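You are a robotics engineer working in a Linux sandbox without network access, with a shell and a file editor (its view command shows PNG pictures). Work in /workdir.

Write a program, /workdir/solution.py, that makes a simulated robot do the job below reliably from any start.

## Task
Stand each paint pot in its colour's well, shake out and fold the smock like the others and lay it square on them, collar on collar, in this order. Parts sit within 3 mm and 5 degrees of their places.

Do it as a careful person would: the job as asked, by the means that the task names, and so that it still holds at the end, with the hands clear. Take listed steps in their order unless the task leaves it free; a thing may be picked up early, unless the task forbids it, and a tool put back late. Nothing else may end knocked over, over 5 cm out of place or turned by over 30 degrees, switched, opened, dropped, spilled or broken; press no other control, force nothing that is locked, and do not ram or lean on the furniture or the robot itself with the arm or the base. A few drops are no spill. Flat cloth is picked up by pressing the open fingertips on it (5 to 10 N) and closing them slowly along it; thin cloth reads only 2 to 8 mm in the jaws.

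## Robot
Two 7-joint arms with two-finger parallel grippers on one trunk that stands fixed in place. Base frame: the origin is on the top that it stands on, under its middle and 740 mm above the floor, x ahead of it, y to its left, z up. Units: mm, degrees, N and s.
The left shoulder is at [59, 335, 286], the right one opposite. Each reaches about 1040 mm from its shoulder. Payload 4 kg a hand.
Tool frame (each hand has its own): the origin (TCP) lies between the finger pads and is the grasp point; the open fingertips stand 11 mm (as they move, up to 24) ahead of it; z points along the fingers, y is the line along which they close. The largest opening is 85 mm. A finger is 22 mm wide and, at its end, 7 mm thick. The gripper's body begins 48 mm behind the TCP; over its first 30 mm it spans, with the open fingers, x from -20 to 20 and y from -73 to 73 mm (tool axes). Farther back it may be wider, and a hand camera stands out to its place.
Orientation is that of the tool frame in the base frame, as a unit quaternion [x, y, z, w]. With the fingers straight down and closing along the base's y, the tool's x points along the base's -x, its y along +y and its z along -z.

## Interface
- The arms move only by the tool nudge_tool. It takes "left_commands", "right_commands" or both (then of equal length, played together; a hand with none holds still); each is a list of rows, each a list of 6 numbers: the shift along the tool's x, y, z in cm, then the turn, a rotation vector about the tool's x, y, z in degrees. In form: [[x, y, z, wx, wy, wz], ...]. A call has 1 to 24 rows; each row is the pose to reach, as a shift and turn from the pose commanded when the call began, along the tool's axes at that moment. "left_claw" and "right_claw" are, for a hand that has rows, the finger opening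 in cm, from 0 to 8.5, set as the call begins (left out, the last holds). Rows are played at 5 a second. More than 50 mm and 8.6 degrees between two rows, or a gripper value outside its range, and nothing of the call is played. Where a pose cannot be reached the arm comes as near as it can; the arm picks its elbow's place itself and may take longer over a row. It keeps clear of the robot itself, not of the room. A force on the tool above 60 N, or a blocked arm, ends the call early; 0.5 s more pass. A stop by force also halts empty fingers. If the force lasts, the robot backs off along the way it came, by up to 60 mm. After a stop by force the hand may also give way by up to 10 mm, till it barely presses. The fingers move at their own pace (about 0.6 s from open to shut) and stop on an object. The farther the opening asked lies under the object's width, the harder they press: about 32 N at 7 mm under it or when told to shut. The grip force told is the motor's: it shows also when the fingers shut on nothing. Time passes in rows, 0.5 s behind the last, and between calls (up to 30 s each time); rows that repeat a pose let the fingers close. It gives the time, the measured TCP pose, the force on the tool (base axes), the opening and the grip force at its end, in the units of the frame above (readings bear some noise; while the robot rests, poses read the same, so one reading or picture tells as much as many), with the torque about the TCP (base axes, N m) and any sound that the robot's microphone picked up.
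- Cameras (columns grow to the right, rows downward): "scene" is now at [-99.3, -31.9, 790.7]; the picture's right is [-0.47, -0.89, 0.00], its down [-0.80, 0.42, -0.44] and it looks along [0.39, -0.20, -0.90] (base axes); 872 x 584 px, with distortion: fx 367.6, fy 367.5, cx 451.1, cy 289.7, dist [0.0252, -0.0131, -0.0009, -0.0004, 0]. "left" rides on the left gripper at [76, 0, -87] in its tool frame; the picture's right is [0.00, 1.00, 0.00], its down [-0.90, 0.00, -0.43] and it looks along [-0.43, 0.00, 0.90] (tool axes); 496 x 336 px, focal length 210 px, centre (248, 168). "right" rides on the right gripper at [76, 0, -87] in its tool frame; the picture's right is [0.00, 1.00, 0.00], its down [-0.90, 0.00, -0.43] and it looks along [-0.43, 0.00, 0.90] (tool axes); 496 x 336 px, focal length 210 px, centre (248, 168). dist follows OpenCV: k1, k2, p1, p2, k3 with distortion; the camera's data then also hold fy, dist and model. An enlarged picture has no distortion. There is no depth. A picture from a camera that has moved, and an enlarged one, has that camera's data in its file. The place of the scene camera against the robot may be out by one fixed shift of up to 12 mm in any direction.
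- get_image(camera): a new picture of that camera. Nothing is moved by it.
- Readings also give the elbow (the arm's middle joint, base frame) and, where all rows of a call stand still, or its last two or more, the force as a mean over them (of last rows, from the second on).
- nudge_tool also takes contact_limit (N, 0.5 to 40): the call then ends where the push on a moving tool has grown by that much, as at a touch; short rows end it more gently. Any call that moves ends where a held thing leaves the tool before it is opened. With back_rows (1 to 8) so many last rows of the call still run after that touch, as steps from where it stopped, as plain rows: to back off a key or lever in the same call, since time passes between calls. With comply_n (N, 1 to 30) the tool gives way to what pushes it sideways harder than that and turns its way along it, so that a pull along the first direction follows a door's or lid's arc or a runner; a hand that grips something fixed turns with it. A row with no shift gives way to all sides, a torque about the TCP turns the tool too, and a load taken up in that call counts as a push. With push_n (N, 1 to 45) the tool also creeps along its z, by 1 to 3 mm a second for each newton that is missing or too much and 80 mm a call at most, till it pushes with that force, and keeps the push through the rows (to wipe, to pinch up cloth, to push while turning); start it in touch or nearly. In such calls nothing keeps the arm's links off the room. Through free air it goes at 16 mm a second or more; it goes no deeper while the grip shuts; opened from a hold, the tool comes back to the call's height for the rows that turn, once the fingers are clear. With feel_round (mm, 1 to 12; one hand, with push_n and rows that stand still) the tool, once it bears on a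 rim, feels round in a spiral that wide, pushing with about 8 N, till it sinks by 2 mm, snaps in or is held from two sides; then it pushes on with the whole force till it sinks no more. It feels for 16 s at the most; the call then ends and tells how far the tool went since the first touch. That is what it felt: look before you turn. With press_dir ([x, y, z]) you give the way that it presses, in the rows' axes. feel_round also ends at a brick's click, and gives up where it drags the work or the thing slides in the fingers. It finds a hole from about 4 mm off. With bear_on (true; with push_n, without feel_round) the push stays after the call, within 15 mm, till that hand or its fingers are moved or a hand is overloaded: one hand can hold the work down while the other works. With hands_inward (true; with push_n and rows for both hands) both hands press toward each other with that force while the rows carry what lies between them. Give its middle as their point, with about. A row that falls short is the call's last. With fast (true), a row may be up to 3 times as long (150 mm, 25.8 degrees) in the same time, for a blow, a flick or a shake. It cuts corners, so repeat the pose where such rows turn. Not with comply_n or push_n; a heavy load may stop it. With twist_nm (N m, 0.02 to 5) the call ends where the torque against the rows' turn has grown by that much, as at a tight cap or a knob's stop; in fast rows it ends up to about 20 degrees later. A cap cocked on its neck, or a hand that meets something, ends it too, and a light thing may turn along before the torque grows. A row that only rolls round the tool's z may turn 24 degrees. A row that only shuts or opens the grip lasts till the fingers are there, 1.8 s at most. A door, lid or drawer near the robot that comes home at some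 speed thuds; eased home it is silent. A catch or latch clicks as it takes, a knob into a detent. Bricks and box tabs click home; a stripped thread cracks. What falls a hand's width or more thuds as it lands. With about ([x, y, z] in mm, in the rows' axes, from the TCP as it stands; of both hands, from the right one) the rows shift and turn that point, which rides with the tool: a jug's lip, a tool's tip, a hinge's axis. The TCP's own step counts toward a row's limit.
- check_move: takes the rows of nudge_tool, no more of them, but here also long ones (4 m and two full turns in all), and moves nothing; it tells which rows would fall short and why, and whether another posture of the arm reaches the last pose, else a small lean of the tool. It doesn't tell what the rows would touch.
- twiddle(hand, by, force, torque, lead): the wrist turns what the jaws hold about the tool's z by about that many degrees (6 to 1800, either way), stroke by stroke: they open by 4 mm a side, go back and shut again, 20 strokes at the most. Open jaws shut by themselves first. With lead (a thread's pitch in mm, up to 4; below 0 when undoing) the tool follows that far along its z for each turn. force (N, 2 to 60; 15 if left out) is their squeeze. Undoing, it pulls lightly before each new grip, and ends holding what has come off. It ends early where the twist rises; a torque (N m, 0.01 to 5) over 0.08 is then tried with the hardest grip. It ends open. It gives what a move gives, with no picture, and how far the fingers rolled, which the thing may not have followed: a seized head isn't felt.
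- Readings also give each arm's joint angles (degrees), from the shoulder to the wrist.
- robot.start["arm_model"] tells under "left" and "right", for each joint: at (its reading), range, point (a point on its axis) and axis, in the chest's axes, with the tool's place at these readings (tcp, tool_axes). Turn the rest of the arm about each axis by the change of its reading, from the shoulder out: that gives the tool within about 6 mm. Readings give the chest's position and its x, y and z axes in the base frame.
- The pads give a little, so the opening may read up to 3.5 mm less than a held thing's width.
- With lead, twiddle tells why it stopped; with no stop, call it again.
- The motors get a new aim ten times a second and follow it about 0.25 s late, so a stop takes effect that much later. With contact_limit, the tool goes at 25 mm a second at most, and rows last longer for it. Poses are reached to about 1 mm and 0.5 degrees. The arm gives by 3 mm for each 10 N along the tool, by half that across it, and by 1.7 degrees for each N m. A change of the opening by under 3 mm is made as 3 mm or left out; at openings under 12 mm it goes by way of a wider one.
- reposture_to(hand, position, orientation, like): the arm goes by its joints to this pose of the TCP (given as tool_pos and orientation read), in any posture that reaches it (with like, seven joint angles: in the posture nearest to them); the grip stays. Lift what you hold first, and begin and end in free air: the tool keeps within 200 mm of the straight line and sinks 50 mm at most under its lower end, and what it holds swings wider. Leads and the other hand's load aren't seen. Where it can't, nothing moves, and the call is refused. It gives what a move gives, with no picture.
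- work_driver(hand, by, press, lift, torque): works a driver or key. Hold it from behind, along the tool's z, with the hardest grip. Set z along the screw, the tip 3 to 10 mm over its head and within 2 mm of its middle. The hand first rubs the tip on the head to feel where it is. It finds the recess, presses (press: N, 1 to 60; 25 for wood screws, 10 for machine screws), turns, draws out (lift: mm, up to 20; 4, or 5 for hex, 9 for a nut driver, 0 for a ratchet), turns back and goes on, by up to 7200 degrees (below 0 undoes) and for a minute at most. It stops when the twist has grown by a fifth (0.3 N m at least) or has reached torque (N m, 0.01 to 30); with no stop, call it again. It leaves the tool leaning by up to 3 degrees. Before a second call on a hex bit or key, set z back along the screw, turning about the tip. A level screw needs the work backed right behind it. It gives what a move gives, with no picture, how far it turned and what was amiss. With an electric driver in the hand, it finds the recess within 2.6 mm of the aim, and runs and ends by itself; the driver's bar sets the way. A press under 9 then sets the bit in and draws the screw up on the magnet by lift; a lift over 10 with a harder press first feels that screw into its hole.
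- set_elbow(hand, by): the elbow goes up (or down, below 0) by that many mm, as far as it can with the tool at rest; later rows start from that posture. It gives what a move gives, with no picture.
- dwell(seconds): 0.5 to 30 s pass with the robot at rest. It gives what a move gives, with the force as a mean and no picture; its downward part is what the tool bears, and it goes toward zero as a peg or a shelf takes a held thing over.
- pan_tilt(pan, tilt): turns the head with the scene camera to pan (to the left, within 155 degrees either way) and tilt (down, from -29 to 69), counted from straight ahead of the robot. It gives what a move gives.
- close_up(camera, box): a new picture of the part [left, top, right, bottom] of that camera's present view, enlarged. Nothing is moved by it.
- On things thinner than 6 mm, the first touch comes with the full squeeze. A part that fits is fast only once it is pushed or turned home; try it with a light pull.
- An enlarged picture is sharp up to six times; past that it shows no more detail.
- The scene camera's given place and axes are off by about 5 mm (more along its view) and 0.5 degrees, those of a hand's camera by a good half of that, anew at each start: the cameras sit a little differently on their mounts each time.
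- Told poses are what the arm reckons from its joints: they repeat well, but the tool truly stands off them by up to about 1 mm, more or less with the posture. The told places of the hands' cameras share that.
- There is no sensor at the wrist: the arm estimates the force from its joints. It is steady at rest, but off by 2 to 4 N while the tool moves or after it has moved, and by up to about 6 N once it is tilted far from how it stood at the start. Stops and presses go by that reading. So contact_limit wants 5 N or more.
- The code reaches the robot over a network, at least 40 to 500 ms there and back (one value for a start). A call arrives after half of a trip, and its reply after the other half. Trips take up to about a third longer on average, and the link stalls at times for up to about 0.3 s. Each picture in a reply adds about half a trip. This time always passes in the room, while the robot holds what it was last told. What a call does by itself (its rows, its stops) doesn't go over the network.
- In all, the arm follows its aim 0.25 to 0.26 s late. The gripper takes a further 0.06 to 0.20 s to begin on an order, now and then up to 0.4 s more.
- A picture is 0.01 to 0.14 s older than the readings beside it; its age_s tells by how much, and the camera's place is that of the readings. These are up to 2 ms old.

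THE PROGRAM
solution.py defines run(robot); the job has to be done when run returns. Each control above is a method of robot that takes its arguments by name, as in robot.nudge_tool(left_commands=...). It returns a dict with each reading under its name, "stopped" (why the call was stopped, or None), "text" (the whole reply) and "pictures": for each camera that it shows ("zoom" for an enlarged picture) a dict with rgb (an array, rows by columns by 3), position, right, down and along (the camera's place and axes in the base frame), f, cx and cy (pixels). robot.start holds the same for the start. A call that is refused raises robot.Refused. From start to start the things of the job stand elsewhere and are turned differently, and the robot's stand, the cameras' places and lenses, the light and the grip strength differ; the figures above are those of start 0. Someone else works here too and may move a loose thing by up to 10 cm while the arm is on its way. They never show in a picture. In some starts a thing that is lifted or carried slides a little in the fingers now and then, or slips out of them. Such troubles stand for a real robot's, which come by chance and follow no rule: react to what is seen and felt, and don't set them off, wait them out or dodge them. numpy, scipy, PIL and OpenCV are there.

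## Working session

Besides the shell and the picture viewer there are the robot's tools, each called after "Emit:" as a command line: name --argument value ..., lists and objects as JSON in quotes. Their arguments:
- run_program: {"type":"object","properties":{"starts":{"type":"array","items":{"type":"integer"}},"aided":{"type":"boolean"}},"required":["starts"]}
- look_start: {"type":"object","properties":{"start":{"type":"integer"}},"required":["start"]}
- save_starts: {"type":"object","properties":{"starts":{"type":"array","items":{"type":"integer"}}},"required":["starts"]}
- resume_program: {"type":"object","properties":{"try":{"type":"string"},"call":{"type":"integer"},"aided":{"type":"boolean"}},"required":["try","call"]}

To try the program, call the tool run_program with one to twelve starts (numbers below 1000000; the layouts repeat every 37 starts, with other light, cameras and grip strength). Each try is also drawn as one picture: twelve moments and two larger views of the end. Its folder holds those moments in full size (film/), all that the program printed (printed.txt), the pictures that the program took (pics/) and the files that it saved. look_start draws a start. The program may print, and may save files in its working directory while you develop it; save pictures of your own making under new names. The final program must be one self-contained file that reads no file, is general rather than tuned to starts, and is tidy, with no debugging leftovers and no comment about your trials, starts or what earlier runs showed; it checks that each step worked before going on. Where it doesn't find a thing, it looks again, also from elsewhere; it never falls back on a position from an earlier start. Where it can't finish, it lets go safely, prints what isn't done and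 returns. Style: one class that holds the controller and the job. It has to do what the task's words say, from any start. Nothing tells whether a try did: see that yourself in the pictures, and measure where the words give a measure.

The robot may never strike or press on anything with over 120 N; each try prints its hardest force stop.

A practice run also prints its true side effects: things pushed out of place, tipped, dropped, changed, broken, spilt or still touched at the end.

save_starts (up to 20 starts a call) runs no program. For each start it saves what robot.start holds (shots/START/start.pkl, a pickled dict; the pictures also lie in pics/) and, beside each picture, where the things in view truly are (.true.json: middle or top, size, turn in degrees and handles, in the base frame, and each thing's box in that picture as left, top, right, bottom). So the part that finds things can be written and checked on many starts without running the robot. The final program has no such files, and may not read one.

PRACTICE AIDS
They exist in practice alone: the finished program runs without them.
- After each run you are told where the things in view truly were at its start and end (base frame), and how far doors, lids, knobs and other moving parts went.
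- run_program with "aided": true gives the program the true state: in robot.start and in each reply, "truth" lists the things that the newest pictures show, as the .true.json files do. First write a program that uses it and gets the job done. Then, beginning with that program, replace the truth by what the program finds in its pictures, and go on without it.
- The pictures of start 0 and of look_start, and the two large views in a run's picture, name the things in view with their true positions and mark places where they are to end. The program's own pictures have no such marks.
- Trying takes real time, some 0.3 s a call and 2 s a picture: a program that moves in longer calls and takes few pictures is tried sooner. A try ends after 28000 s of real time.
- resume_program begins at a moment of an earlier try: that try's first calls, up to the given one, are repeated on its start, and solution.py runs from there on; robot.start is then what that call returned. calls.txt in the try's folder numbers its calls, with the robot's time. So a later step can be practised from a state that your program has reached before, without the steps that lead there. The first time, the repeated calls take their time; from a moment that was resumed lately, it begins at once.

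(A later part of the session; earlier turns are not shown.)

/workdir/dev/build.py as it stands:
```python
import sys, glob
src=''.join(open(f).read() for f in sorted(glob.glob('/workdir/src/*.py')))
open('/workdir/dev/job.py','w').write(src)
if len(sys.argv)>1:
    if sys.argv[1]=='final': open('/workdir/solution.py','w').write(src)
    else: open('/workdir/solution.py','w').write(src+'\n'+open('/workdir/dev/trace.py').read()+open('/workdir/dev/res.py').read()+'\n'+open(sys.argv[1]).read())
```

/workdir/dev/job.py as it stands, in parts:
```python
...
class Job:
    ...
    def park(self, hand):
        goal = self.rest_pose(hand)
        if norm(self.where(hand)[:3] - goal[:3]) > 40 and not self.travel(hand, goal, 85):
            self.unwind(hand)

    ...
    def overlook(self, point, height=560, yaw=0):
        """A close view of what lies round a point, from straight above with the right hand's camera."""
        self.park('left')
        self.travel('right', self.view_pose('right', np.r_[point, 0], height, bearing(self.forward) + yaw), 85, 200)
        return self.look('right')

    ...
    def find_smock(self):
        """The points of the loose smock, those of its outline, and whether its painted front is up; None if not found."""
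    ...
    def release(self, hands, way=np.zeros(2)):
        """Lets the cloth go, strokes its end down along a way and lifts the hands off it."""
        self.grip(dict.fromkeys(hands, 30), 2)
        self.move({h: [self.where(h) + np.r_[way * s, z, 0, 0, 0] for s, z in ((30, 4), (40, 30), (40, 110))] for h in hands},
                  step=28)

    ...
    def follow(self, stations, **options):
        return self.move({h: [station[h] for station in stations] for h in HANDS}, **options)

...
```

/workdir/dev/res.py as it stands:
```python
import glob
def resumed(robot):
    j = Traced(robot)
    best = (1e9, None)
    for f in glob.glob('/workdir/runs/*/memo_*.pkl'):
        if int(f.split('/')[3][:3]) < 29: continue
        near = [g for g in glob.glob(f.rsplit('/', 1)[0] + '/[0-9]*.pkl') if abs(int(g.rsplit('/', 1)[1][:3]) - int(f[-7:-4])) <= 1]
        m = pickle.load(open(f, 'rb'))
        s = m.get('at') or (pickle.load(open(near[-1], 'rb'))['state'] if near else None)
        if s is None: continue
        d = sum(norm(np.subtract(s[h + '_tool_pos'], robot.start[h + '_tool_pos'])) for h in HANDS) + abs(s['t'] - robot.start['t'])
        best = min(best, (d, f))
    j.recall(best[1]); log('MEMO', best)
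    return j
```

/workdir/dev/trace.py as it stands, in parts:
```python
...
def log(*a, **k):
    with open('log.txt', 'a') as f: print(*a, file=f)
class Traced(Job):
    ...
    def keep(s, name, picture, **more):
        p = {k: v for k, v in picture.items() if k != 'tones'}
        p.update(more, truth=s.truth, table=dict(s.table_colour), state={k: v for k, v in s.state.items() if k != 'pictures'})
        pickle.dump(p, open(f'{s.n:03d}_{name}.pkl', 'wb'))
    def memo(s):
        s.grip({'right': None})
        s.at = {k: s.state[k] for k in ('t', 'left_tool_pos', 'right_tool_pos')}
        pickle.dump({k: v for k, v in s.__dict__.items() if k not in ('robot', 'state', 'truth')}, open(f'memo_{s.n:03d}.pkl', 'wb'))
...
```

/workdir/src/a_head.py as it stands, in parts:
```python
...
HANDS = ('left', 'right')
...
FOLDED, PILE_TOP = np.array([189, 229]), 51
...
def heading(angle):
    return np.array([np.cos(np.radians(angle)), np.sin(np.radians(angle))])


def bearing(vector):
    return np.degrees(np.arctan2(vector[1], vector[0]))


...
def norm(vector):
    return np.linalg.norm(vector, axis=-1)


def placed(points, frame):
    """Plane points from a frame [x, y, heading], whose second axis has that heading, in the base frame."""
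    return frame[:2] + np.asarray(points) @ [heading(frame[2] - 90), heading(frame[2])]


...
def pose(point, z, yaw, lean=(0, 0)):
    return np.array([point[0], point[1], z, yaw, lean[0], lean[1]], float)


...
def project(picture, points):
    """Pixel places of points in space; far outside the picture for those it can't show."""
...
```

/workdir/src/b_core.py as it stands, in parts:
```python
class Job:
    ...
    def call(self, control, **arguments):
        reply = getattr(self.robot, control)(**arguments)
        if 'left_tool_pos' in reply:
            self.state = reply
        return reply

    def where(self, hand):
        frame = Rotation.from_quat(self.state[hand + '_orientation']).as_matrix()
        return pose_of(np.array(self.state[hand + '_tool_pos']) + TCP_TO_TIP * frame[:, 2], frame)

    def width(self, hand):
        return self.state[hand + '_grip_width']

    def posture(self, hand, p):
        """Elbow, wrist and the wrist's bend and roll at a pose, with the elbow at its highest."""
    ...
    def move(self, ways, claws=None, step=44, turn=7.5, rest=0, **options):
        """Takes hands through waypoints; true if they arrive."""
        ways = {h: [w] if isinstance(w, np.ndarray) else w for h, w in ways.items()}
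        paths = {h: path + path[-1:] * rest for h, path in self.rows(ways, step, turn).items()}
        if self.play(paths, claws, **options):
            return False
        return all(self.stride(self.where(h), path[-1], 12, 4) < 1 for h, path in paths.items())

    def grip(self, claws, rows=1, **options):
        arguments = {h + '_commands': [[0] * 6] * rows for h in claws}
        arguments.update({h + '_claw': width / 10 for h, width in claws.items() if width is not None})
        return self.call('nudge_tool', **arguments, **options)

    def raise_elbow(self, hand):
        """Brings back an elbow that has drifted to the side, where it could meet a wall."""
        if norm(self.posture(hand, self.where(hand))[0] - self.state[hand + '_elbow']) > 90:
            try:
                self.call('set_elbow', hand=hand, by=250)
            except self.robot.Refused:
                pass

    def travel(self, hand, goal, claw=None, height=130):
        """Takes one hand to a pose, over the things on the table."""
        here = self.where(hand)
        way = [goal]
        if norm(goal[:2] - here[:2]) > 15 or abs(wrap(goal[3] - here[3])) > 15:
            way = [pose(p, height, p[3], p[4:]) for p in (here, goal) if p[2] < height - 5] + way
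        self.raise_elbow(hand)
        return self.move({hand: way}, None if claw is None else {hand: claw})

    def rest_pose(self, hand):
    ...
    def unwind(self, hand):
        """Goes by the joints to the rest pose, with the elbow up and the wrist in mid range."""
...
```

View /workdir/dev/v.jpg

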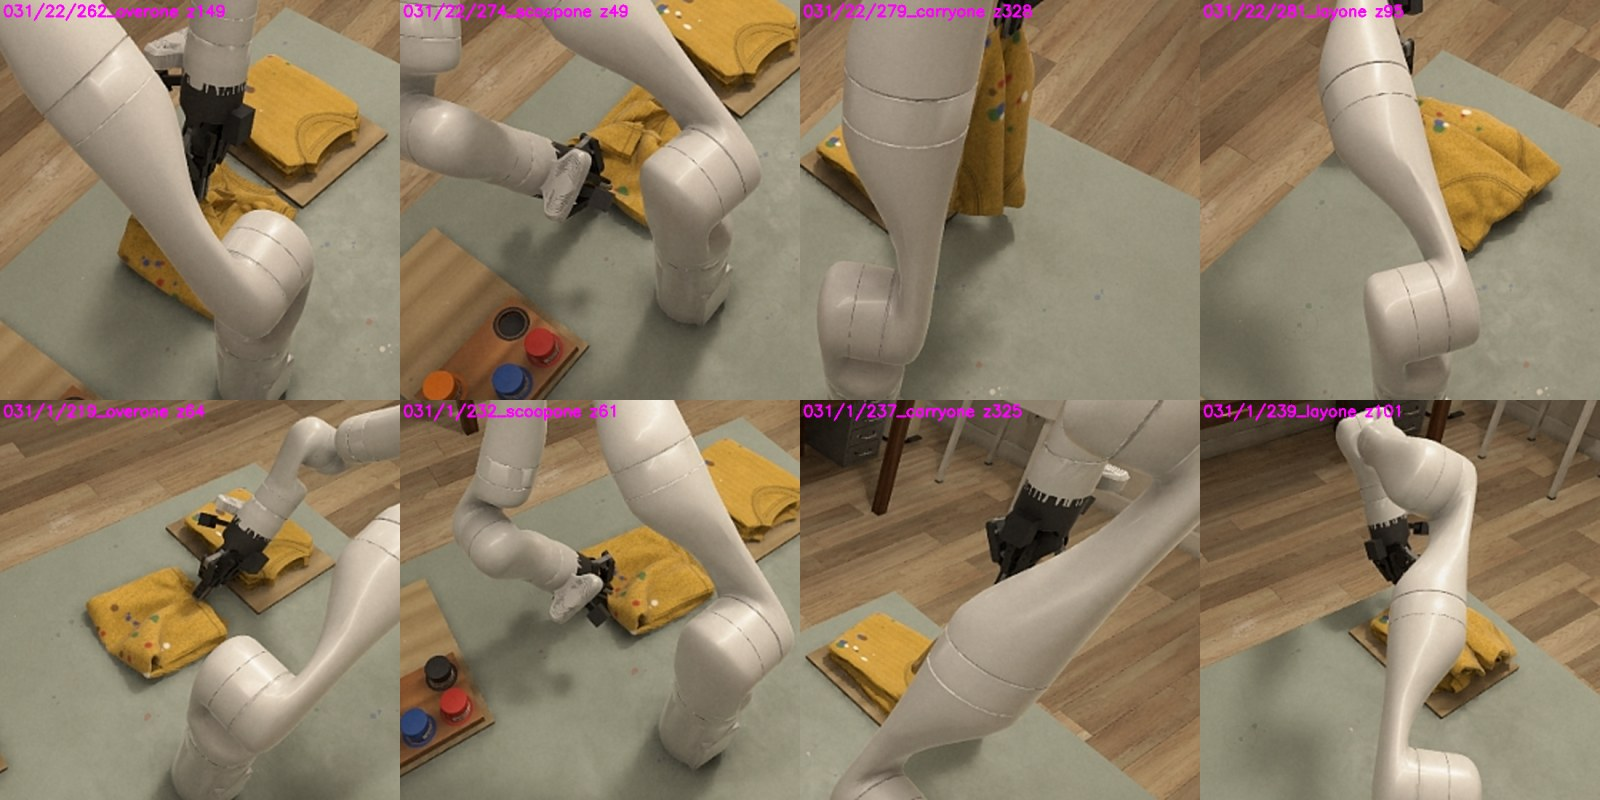

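```bash
cd /workdir/runs; sed -n 211,240p 031_start20/log.txt | cut -c1-260; echo ======; grep -n "NOTE pot black" -A22 031_start22/log.txt | cut -c1-260 | head -60
```

```text
NOTE pot black [407.8 240.3  54.5] 0.93 [411.6 243.6  19.8 102.4] 0.38
NOTE route black 0.8795766933320834 right [array([407.8, 240.3,  36. ,  60. ,   0. ,   0. ]), array([218.6, 106.2,  44.5,  45. ,   0. ,   0. ]), 38, True]
[95] nudge_tool  real=1.4/106 t=128.1  right_claw=5.0
      R n=4 [407.4 240.2  81.6  60.1   0.2  -0.1] w=50.5 F=[-0.4, -0.1, 1.0] q=[64, 60, 14, 46, -12, 76, 7]
[96] nudge_tool  real=1.4/107 t=129.6  
      R n=4 [407.9 240.2  35.   60.1   0.2  -0.1] w=50.5 F=[-0.4, -0.8, 1.5] q=[64, 63, 15, 48, -14, 70, 8]
[97] nudge_tool  real=1.8/109 t=131.5  right_claw=2.9
      R n=2 [407.9 240.3  35.5  60.1   0.2  -0.1] w=37.5 F=[-0.4, -1.0, 1.4] q=[64, 63, 15, 48, -14, 70, 8]
[98] nudge_tool  real=1.5/111 t=132.7  
      R n=3 [408.4 240.3 105.1  60.1  -0.1   0.2] w=28.4 F=[0.0, 0.2, -1.1] q=[63, 59, 15, 44, -13, 79, 7]
[99] nudge_tool  real=1.1/112 t=134.1  right_claw=5.0
      R n=2 [408.6 240.4 105.1  60.1  -0.1   0.2] w=50.5 F=[-0.1, 0.1, -0.4] q=[63, 59, 15, 44, -13, 79, 7]
[100] nudge_tool  real=1.0/113 t=135.3  
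      R n=3 [408.  239.7 145.2  60.1  -0.    0.3] w=50.5 F=[-1.4, -0.8, -0.2] q=[63, 57, 15, 39, -13, 84, 7]
[101] nudge_tool  real=3.6/116 t=139.5  right_claw=8.5
      R n=14 [ 478.2 -328.6  330.5   -0.2   -0.5   -0.1] w=85.3 F=[-1.3, 0.7, 0.2] q=[29, 16, 40, 82, -10, 86, 10]
[102] get_image scene real=1.3/118
[103] nudge_tool  real=1.6/119 t=142.3  left_claw=8.5
      L n=6 [266.6 363.4 407.2   0.2   1.3  -0.5] w=85.3 F=[0.6, -0.8, 1.0] q=[-26, -15, -10, 96, -3, 98, 16]
[104] get_image left real=0.5/120
[105] nudge_tool  real=1.5/121 t=144.4  left_claw=8.5
      L n=6 [480.1 358.3 329.1   3.7  -0.6  -0.4] w=85.3 F=[-1.2, -2.0, 1.8] q=[-16, 16, -17, 80, 4, 85, -4]
[106] nudge_tool  real=1.8/123 t=147.6  right_claw=8.5
      R n=9 [274.4 -36.8 402.1   0.2   5.2  -0.1] w=85.3 F=[-0.4, -0.4, 0.6] q=[68, 4, 11, 80, 4, 92, -56]
[107] get_image right real=0.9/124
[108] nudge_tool  real=1.7/126 t=150.4  right_claw=8.5
      R n=9 [ 479.5 -331.2  330.2   -0.1    0.3    0.2] w=85.3 F=[-1.6, -0.2, 0.0] q=[29, 16, 41, 82, -11, 85, 11]
[109] nudge_tool  real=2.2/128 t=153.9  right_claw=8.5
      R n=14 [ 94.3 106.7 403.2   0.1   5.   -0.2] w=85.3 F=[-0.8, -1.1, -0.4] q=[90, 18, 1, 64, 5, 99, -88]
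[110] get_image right real=0.5/129
======
322:NOTE pot black [462.2 -18.3  64.8] 0.56 [463.6 -22.9  18.5   0.4] 0.88
323-NOTE route black 12.619421875559894 right [array([468.7, -22.9,  11.9,   0.4, -35. ,  -0.2]), array([360.2, 170.8,  27.6,  60. ,  27.5,  47.6]), 38, False]
324-[151] nudge_tool  real=2.0/174 t=198.6  right_claw=5.0
325-      R n=11 [494.9 -23.   48.5   0.6 -35.2  -0.4] w=49.9 F=[-0.4, 1.5, 1.7] q=[30, 72, 14, 36, -26, 106, -21]
326-[152] nudge_tool  real=1.1/175 t=200.0  
327-      R n=4 [468.  -22.4  12.2   0.2 -35.    0.2] w=49.9 F=[-0.3, 2.2, 2.5] q=[32, 70, 16, 48, -28, 97, -17]
328-[153] nudge_tool  real=2.2/177 t=201.9  right_claw=2.9
329-      R n=2 [468.3 -22.4  12.6   0.2 -35.    0.2] w=37.7 F=[-0.9, 1.7, 2.0] q=[32, 70, 16, 48, -28, 97, -17]
330-[154] nudge_tool  real=1.1/178 t=203.1 stopped in row 4 (right hand): the held thing left the tool; the commanded pose is now the measured one 
331-      R n=4 [468.5 -22.8 103.9   0.5 -34.5  -0.6] w=28.9 F=[-0.5, 2.9, 1.1] q=[32, 63, 15, 45, -26, 105, -20]
332-   SHORT {'right': array([468.7, -22.9, 105. ,   0.4, -35. ,  -0.2])}
333-[155] nudge_tool  real=0.8/179 t=204.2  right_claw=5.0
334-      R n=2 [468.1 -23.1 103.8   0.4 -34.8  -0.7] w=49.7 F=[-0.1, 1.9, 0.7] q=[32, 63, 15, 45, -26, 106, -20]
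335-[156] nudge_tool  real=0.7/180 t=205.4  
336-      R n=3 [491.2 -22.2 137.4   0.8 -32.8   0.6] w=49.7 F=[-0.6, 2.0, 0.4] q=[31, 63, 15, 38, -26, 110, -22]
337-[157] nudge_tool  real=2.2/182 t=209.2  right_claw=8.5
338-      R n=12 [ 443.9 -501.3  329.8  -24.2    0.1    0.1] w=85.3 F=[-0.7, 0.7, 0.0] q=[1, 16, 34, 82, -9, 85, 9]
339-[158] get_image scene real=1.0/183
340-[159] nudge_tool  real=2.0/185 t=212.1  left_claw=8.5
341-      L n=7 [272.4 118.1 403.   -0.1   5.   -0. ] w=85.3 F=[-2.0, -0.3, 0.5] q=[24, -4, -22, 88, 2, 92, -46]
342-[160] get_image left real=0.4/185
343-[161] nudge_tool  real=1.7/187 t=215.0  left_claw=8.5
344-      L n=7 [474.9 275.8 330.2  -7.2   0.    0.1] w=85.3 F=[-1.6, -0.2, -2.8] q=[4, 15, -4, 81, 1, 85, -1]
```

```bash
cd /workdir/runs; for s in 22 34 6; do echo == $s; awk '/TRUTH strip/{f=1} /TRUTH pack/{f=0} f' 031_start$s/log.txt | grep -v "TRUTH\|get_image" | cut -c1-230 | sed 's/ F=\[[^]]*\]//; s/real=[^ ]* //' | head -24; done
```

```text
== 22
[255] nudge_tool  t=425.3  
      R n=1 [ 262.2 -412.7  444.7   -0.     3.3    0.7] w=85.3 q=[-92, -20, -36, 88, -16, 107, 52]
NOTE strip [ 245.6 -202.8  272. ] [182.1 432.4]
[256] set_elbow  t=426.6  hand=right by=250
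      R n=0 [ 262.4 -412.7  444.7   -0.     3.3    0.7] w=85.3 q=[-80, -18, -32, 88, -13, 106, 46]
[257] nudge_tool  t=430.5  right_claw=3.0
      R n=13 [ 243.4 -210.3    7.3    2.   -16.2   -0.5] w=29.9 q=[-116, -52, -114, 132, -57, 59, 46]
[258] nudge_tool  t=431.6  push_n=7
      R n=3 [ 243.3 -210.6    4.7    2.1  -16.    -0.5] w=29.9 q=[-116, -53, -115, 133, -58, 59, 47]
[259] nudge_tool  t=432.8  push_n=7
      R n=3 [ 243.5 -210.5    4.3    2.1  -16.    -0.4] w=30.4 q=[-116, -53, -115, 133, -58, 59, 47]
[260] nudge_tool  t=434.2  right_claw=0.0 push_n=7
      R n=2 [ 243.3 -211.7    4.2    2.   -16.    -0.5] w=2.3 q=[-116, -53, -115, 133, -58, 59, 47]
[261] nudge_tool  t=438.8  
      R n=24 [ 253.5 -462.3  130.9    2.    -0.8   17.3] w=2.3 q=[-175, -45, -89, 125, -44, 83, 112]
[-] nudge_tool REFUSED row 1 steps farther than a row can; nothing moved
   SHORT {'right': array([ 257.1, -612.6,   18. ,    2. ,   -1.2,   35. ])}
[263] nudge_tool  t=440.1  right_claw=3.0
      R n=2 [ 253.5 -462.2  131.1    2.    -0.8   17.3] w=30.4 q=[-175, -45, -89, 125, -43, 83, 112]
[264] nudge_tool  t=440.9  
      R n=6 [ 254.8 -464.   132.     2.4   -0.7   16.9] w=30.4 q=[-175, -45, -89, 124, -44, 83, 112]
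   SHORT {'right': array([ 254.9, -502.2,  241.1,    2. ,   -0.8,   17.3])}
[265] set_elbow  t=441.8  hand=right by=250
      R n=0 [ 254.6 -463.9  131.9    2.4   -0.7   17.1] w=30.4 q=[-175, -44, -90, 124, -43, 82, 112]
== 34
[230] nudge_tool  t=437.9  
      R n=1 [ 327.8 -439.7  442.7    0.3    5.4    0. ] w=85.1 q=[-79, -8, -44, 82, -9, 99, 35]
NOTE strip [ 301.9 -233.9  272.4] [180.9 419.9]
[231] nudge_tool  t=442.8  right_claw=3.0
      R n=13 [ 301.8 -241.6    7.2    2.6   -8.    -0.4] w=29.7 q=[-130, -42, -129, 132, -53, 41, 46]
[232] nudge_tool  t=444.2  push_n=7
      R n=3 [ 301.6 -241.4    2.5    2.5   -8.    -0.5] w=29.7 q=[-130, -43, -129, 133, -54, 40, 47]
[233] nudge_tool  t=445.8  right_claw=0.0 push_n=7
      R n=2 [ 301.8 -242.4    3.1    2.5   -7.9   -0.4] w=2.4 q=[-131, -43, -129, 133, -54, 41, 47]
[234] nudge_tool  t=451.0  
      R n=24 [ 311.7 -479.5  123.6    2.7   -0.9   17.8] w=2.4 q=[-176, -56, -88, 116, -52, 94, 111]
[-] nudge_tool REFUSED row 1 steps farther than a row can; nothing moved
   SHORT {'right': array([ 317.8, -618.9,   18. ,    2.5,   -1.5,   35. ])}
[236] nudge_tool  t=453.2  right_claw=3.0
      R n=2 [ 311.7 -479.5  123.6    2.7   -0.9   17.8] w=30.4 q=[-176, -56, -88, 116, -52, 94, 111]
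[237] nudge_tool  t=454.1  
      R n=6 [ 312.1 -480.4  123.5    2.7   -0.9   17.7] w=30.4 q=[-176, -56, -88, 116, -52, 94, 110]
   SHORT {'right': array([ 313.4, -519.4,  233.6,    2.7,   -0.9,   17.8])}
[238] set_elbow  t=455.2  hand=right by=250
      R n=0 [ 312.1 -480.   123.5    2.7   -0.9   17.7] w=30.4 q=[-176, -55, -89, 116, -51, 92, 110]
[239] nudge_tool  t=457.8  right_claw=8.5
      R n=8 [ 282.7 -434.2  442.9    0.5    5.    -0.2] w=85.1 q=[-121, -27, -45, 86, -25, 110, 70]
NOTE paint 19
== 6
[256] nudge_tool  t=564.7  
      R n=1 [ 469.9 -151.4  441.8   44.5    3.5    3.6] w=85.2 q=[10, 17, -19, 58, 4, 101, 17]
NOTE strip [314.2  -6.8 313.2] [189.3 424.2]
[257] nudge_tool  t=569.5  right_claw=3.0
      R n=13 [319.5 -15.6   6.9  43.5   0.3  -0.4] w=30.1 q=[40, 39, -15, 113, 20, 30, -26]
[258] nudge_tool  t=571.2  push_n=7
      R n=3 [319.9 -15.6   1.2  43.5   0.2  -0.4] w=30.1 q=[40, 40, -15, 113, 20, 30, -26]
[259] nudge_tool  t=572.9  right_claw=0.0 push_n=7
      R n=2 [321.3 -15.6   2.   43.4   0.3  -0.5] w=2.5 q=[40, 40, -14, 113, 20, 30, -26]
[260] nudge_tool  t=579.4  
      R n=24 [ 561.3 -273.9   37.4   43.1  -22.5   24.1] w=2.5 q=[-18, 64, -27, 62, 1, 81, 44]
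[261] nudge_tool  t=580.7  
      R n=2 [ 583.5 -291.5   23.9   43.7  -23.2   24.9] w=2.5 q=[-18, 69, -26, 53, 2, 86, 46]
[263] nudge_tool  t=583.4  right_claw=3.0
      R n=2 [ 584.2 -291.    24.6   43.9  -22.9   24.7] w=29.4 q=[-18, 69, -26, 53, 2, 86, 46]
[264] nudge_tool  t=585.5  
      R n=6 [ 611.2 -323.3  127.8   43.7  -24.2   25.2] w=30.4 q=[-17, 69, -26, 32, 0, 108, 45]
[265] nudge_tool  t=588.4  right_claw=8.5
      R n=10 [ 434.7 -176.5  443.2   44.6    3.7    3.7] w=85.2 q=[-3, 12, -32, 65, 5, 99, 18]
NOTE paint 32
```

```bash
cd /workdir; python - <<'E'
s=open('src/b_core.py').read()
a=s.index('    def raise_elbow('); b=s.index('    def travel(')
s=s[:a]+'''    def raise_elbow(self, hand):
        """Brings back an elbow that has drifted to the side, where it could meet a wall, or behind the shoulder."""
        here = self.where(hand)
        if self.state[hand + '_joint angles'][1] < 3 and here[2] > 300 and self.width(hand) > 60:
            self.unwind(hand)
        elif norm(self.posture(hand, here)[0] - self.state[hand + '_elbow']) > 90:
            try:
                self.call('set_elbow', hand=hand, by=250)
            except self.robot.Refused:
                pass

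'''+s[b:]
s=s.replace('''        """Takes one hand to a pose, over the things on the table."""
        here = self.where(hand)
        way = [goal]''','''        """Takes one hand to a pose, over the things on the table."""
        self.raise_elbow(hand)
        here = self.where(hand)
        way = [goal]''').replace('''] + way
        self.raise_elbow(hand)
        return self.move''','''] + way
        return self.move''')
s=s.replace('''        except self.robot.Refused:
            self.travel(hand, goal)
''','''        except self.robot.Refused:
            self.move({hand: goal})
''')
open('src/b_core.py','w').write(s)
E
cat >> dev/res.py <<'E'
def watch(j, target, frm=-100, dist=330, lean=65):
    """puts the left hand where its camera sees the target from the side"""
    d = np.r_[heading(frm) * np.sin(np.radians(lean)), -np.cos(np.radians(lean))]
    tip = np.array(target, float) - d * dist + [0, 0, 0]
    j.travel('left', pose(tip, max(tip[2], 90), frm, heading(frm) * lean), 85, 200)
def snap(j, name, target=None, reach=170, cam='left'):
    p = j.call('get_image', camera=cam)['pictures'][cam]
    if target is not None:
        c = project(p, np.array(target, float)); r = reach * p['f'] / norm(np.array(target) - p['position'])
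        h, w = p['rgb'].shape[:2]
        box = [max(0, c[0] - r * 1.3), max(0, c[1] - r * .9), min(w, c[0] + r * 1.3), min(h, c[1] + r * .9)]
        if box[2] - box[0] > 20 and box[3] - box[1] > 20:
            p = j.call('close_up', camera=cam, box=[int(x) for x in box])['pictures']['zoom']
    p['rgb'] = cv2.resize(p['rgb'], (496, int(496 * p['rgb'].shape[0] / p['rgb'].shape[1])))
    j.keep(name, p, raw=True)
def tell(j, what):
    t = [t for t in j.truth or [] if 'smock' in t['name']]
    log('TRUTH', what, t)
def final(j):
    j.keep('final', j.overlook(j.pile[:2], 450, -90), centre=j.pile[:2], z=70, reach=180); tell(j, 'final')
E
cat > dev/x1.py <<'E'
def run(robot):
    j = resumed(robot)
    frame, size = np.array([321.4, -322.3, 268.3]), np.array([190., 221])
    corner = placed([size[0] / 2 - 4, 2], frame)
    inward = heading(bearing(placed([0, size[1] / 2], frame) - corner))
    if (corner - frame[:2]) @ j.forward < 0:
        corner = placed([-size[0] / 2 + 4, 2], frame); inward = heading(bearing(placed([0, size[1] / 2], frame) - corner))
    goal = placed([FOLDED[0] / 2, -FOLDED[1] / 2], j.pile)
    if (goal - j.pile[:2]) @ j.leftward < 0: goal = placed([-FOLDED[0] / 2, -FOLDED[1] / 2], j.pile)
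    out = heading(bearing(goal - j.pile[:2]))
    def ways(side):
        scoop = [pose(corner + s * inward, z, bearing(inward) + side, 35 * inward) for s, z in ((-16, 90), (6, 17.5), (38, 15.8))]
        lay = [pose(goal + s * out, PILE_TOP + z, bearing(out) + side, -lean * out)
               for s, z, lean in ((-330, 310, 0), (-320, 245, 0), (-230, 215, 0), (-130, 150, 15), (-65, 75, 30), (-38, 24, 35))]
        return scoop, lay
    scoop, lay = min(map(ways, (90, -90)), key=lambda way: max(abs(j.posture('right', p)[3]) for p in way[0] + way[1]))
    j.travel('right', scoop[0], 55)
    j.move({'right': scoop[1:]}, step=15)
    j.grip({'right': 0}, 3); print('w', j.width('right'))
    y = scoop[0][3]
    j.move({'right': [pose(corner + 65 * inward, 90, y, 30 * inward), pose(corner + 130 * inward, 200, y, 10 * inward),
                      pose(corner + 170 * inward, 360, y)]}, step=30, rest=4)
    watch(j, np.r_[corner + 170 * inward, 230], -95, 330, 80)
    snap(j, 'hang', j.where('right')[:3] - [0, 0, 140], 190)
    j.move({'right': [lay[0]]}, step=30, rest=6)
    watch(j, np.r_[j.pile[:2], 130], -95, 430, 72)
    snap(j, 'hang2', j.where('right')[:3] - [0, 0, 140], 190)
    j.move({'right': lay[1:4]}, step=20)
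    snap(j, 'lay1', np.r_[j.pile[:2], 110], 170)
    j.move({'right': lay[4:]}, step=20)
    snap(j, 'lay2', np.r_[j.pile[:2], 70], 150)
    j.release(['right'], out)
    snap(j, 'lay3', np.r_[j.pile[:2], 70], 150)
    final(j); j.memo()
E
python dev/build.py dev/x1.py; ls runs/031_start1/memo*
```

```text
runs/031_start1/memo_136.pkl
runs/031_start1/memo_162.pkl
runs/031_start1/memo_183.pkl
runs/031_start1/memo_202.pkl
runs/031_start1/memo_213.pkl
runs/031_start1/memo_227.pkl
```

Emit:
resume_program --try "031_start1" --call 227 --aided true

```text
start 1: the program ran to its end; ended at 455 s after 27 calls; force stops 0; side effects: none; picture: runs/032_start1/film.png
truly, at the start (base frame, mm): paint pot middle [446.0, 179.0, 23.0], turned -34.0 degrees; paint pot middle [496.0, -13.0, 32.0], turned -17.0 degrees; paint pot middle [415.0, -53.0, 32.0], turned 100.0 degrees; paint pot middle [506.0, 94.0, 32.0], turned -109.0 degrees; paint pot middle [385.0, 17.0, 32.0], turned -74.0 degrees; yellow painting smock middle [110.0, -748.0, 32.0], its own corners (two of the hem, then the upper outer ends) [[105.0, -827.0, 1.0], [105.0, -754.0, 1.0], [214.0, -711.0, 1.0], [27.0, -793.0, 1.0]], the middle of its top edge [142.0, -668.0, 5.0], 21% lying open; folded smock middle [384.0, -702.0, 40.0], turned 95.0 degrees; pots board middle [370.0, 15.0, 5.0], turned 90.0 degrees; folded smock middle [371.0, -709.0, 19.0], turned 92.0 degrees; beech pot holder middle [288.0, 15.0, 18.0], turned 90.0 degrees; smock board middle [379.0, -707.0, 5.0], turned 93.0 degrees
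truly, at the end (base frame, mm): paint pot middle [258.0, -44.0, 40.0], turned -34.0 degrees; paint pot middle [259.0, 15.0, 40.0], turned 13.0 degrees; paint pot middle [258.0, 73.0, 40.0], turned 100.0 degrees; paint pot middle [318.0, -43.0, 40.0], turned -109.0 degrees; paint pot middle [318.0, 73.0, 40.0], turned -59.0 degrees; yellow painting smock middle [393.0, -734.0, 59.0], its own corners (two of the hem, then the upper outer ends) [[302.0, -845.0, 32.0], [337.0, -673.0, 59.0], [347.0, -677.0, 78.0], [340.0, -871.0, 9.0]], the middle of its top edge [302.0, -759.0, 55.0], 29% lying open; folded smock middle [391.0, -719.0, 40.0], turned 100.0 degrees; folded smock middle [372.0, -712.0, 19.0], turned 93.0 degrees; smock board middle [379.0, -707.0, 5.0], turned 93.0 degrees
w 7.5
```

```bash
cd /workdir/dev; python show.py 3 1500 '032_start1/*'; grep '^\[' ../runs/032_start1/log.txt | cut -c1-50 | sed -n '1p;$p'; grep -c SHORT ../runs/032_start1/log.txt
```

```text
[228] reposture_to  real=2.7/865 t=406.0  hand=rig
[254] nudge_tool  real=1.1/1083 t=454.7  
0
```

View /workdir/dev/v.jpg

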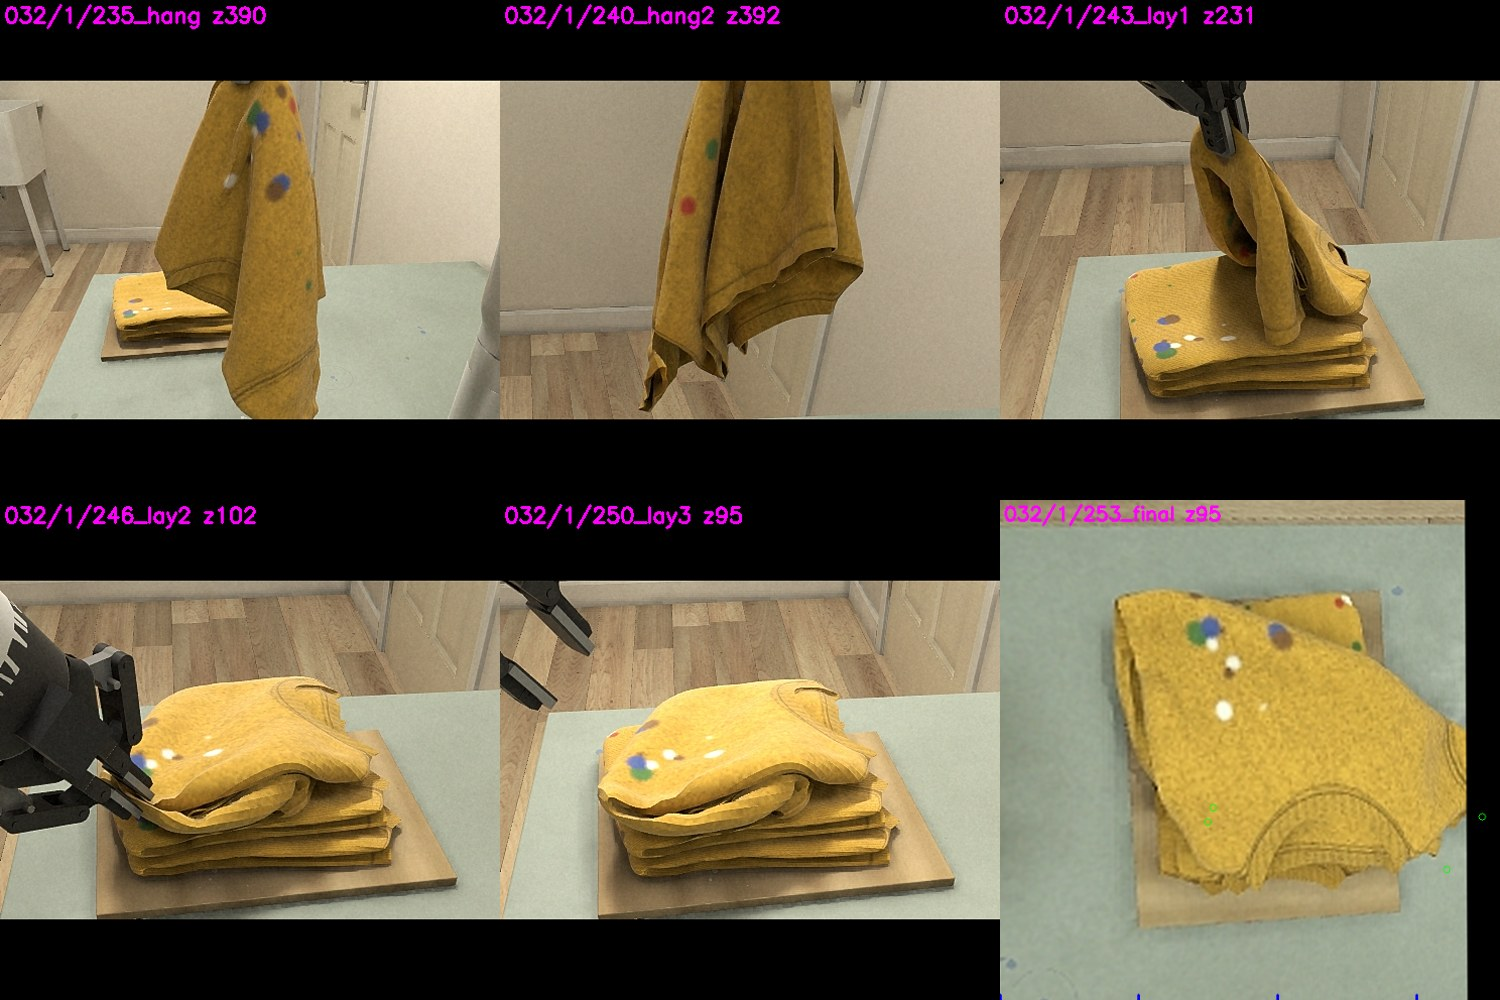

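```bash
cd /workdir; cat > dev/x2.py <<'E'
def run(robot):
    j = resumed(robot)
    frame = np.array([321.4, -322.3, 268.3]); inward = heading(frame[2])
    lat = {'left': 76, 'right': -76}
    sgn = np.sign((placed([1, 0], frame) - frame[:2]) @ j.forward)
    j.raise_elbow('right')
    sc = {h: [pose(placed([sgn * lat[h], s], frame), z, 0, 35 * inward) for s, z in ((-16, 150), (-16, 70), (2, 17.5), (30, 15.8))] for h in HANDS}
    j.move({h: sc[h][:2] for h in HANDS}, dict.fromkeys(HANDS, 55))
    j.move({h: sc[h][2:] for h in HANDS}, step=15)
    j.grip(dict.fromkeys(HANDS, 0), 3); print('w', j.width('left'), j.width('right'))
    def pair(c, z, a, lean=0, half=80):
        "c: middle; a: heading of travel"
        return {h: pose(np.array(c) + s * half * heading(a + 90), z, a + 90 if h == 'right' else min(a + 90, 70), lean * heading(a)) for h, s in zip(HANDS, (1, -1))}
    j.follow([pair(placed([0, 55], frame), 90, -91, 30, 77), pair(placed([0, 110], frame), 180, -91, 15), pair(placed([0, 130], frame), 250, -91, 5)], step=30, rest=3)
    snap(j, 'hang', np.r_[placed([0, 130], frame), 130], 190, 'scene')
    j.follow([pair((320, -380), 250, -60), pair((310, -300), 250, -30), pair((300, -230), 250, 0)], step=30, rest=5)
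    snap(j, 'hang2', [300, -230, 130], 190, 'scene')
    j.follow([pair((280, -230), 205, 0), pair((330, -230), 175, 0), pair((400, -230), 120, 0, -15), pair((455, -230), 60, 0, -30), pair((480, -230), 22, 0, -35)], step=20)
    snap(j, 'lay', [380, -230, 30], 190, 'scene')
    j.release(HANDS, heading(0))
    j.smock = np.array([390, -230])
    j.find_smock(); tell(j, 'final')
    watch(j, [390, -230, 20], -95, 330, 65); j.park('right')
    snap(j, 'side', [390, -230, 20], 150)
E
python dev/build.py dev/x2.py
```

```text
(no output)
```

Emit:
resume_program --try "031_start1" --call 227 --aided true

```text
start 1: the program ran to its end; ended at 451 s after 23 calls; force stops 0; side effects: none; picture: runs/033_start1/film.png
truly, at the start (base frame, mm): paint pot middle [446.0, 179.0, 23.0], turned -34.0 degrees; paint pot middle [496.0, -13.0, 32.0], turned -17.0 degrees; paint pot middle [415.0, -53.0, 32.0], turned 100.0 degrees; paint pot middle [506.0, 94.0, 32.0], turned -109.0 degrees; paint pot middle [385.0, 17.0, 32.0], turned -74.0 degrees; yellow painting smock middle [110.0, -748.0, 32.0], its own corners (two of the hem, then the upper outer ends) [[105.0, -827.0, 1.0], [105.0, -754.0, 1.0], [214.0, -711.0, 1.0], [27.0, -793.0, 1.0]], the middle of its top edge [142.0, -668.0, 5.0], 21% lying open; folded smock middle [384.0, -702.0, 40.0], turned 95.0 degrees; pots board middle [370.0, 15.0, 5.0], turned 90.0 degrees; folded smock middle [371.0, -709.0, 19.0], turned 92.0 degrees; beech pot holder middle [288.0, 15.0, 18.0], turned 90.0 degrees; smock board middle [379.0, -707.0, 5.0], turned 93.0 degrees
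truly, at the end (base frame, mm): paint pot middle [258.0, -44.0, 40.0], turned -34.0 degrees; paint pot middle [259.0, 15.0, 40.0], turned 13.0 degrees; paint pot middle [258.0, 73.0, 40.0], turned 100.0 degrees; paint pot middle [318.0, -43.0, 40.0], turned -109.0 degrees; paint pot middle [318.0, 73.0, 40.0], turned -59.0 degrees; yellow painting smock middle [357.0, -181.0, 23.0], its own corners (two of the hem, then the upper outer ends) [[291.0, -201.0, 2.0], [355.0, -126.0, 6.0], [355.0, -136.0, 20.0], [290.0, -291.0, 7.0]], the middle of its top edge [297.0, -152.0, 2.0], 25% lying open; pots board middle [370.0, 15.0, 5.0], turned 90.0 degrees; beech pot holder middle [288.0, 15.0, 18.0], turned 90.0 degrees
w 7.5 0.0
```

```bash
cd /workdir/dev; python show.py 3 1500 '033_start1/*'; grep SHORT ../runs/033_start1/log.txt
```

```text
   SHORT {'left': array([ 397.8, -308.6,   70. ,    0. ,   -1. ,  -35. ]), 'right': array([ 245.9, -304.1,   70. ,    0. ,   -1. ,  -35. ])}
   SHORT {'left': array([ 396.5, -354.5,   15.8,    0. ,   -1. ,  -35. ]), 'right': array([ 244.5, -350. ,   15.8,    0. ,   -1. ,  -35. ])}
   SHORT {'left': array([ 397.5, -453.6,  250. ,   -1. ,   -0.1,   -5. ]), 'right': array([ 237.6, -450.8,  250. ,   -1. ,   -0.1,   -5. ])}
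   SHORT {'left': array([ 300., -150.,  250.,   70.,    0.,    0.]), 'right': array([ 300., -310.,  250.,   90.,    0.,    0.])}Traceback (most recent call last):
  File "/workdir/dev/show.py", line 7, in <module>
    j,p=load(f)
        ~~~~^^^
  File "/workdir/dev/t_fit.py", line 10, in load
    j=Job.__new__(Job); j.__dict__.update(pickle.load(open(memos[-1],'rb'))); j.state=p['state']
                                                           ~~~~~^^^^
IndexError: list index out of range
```

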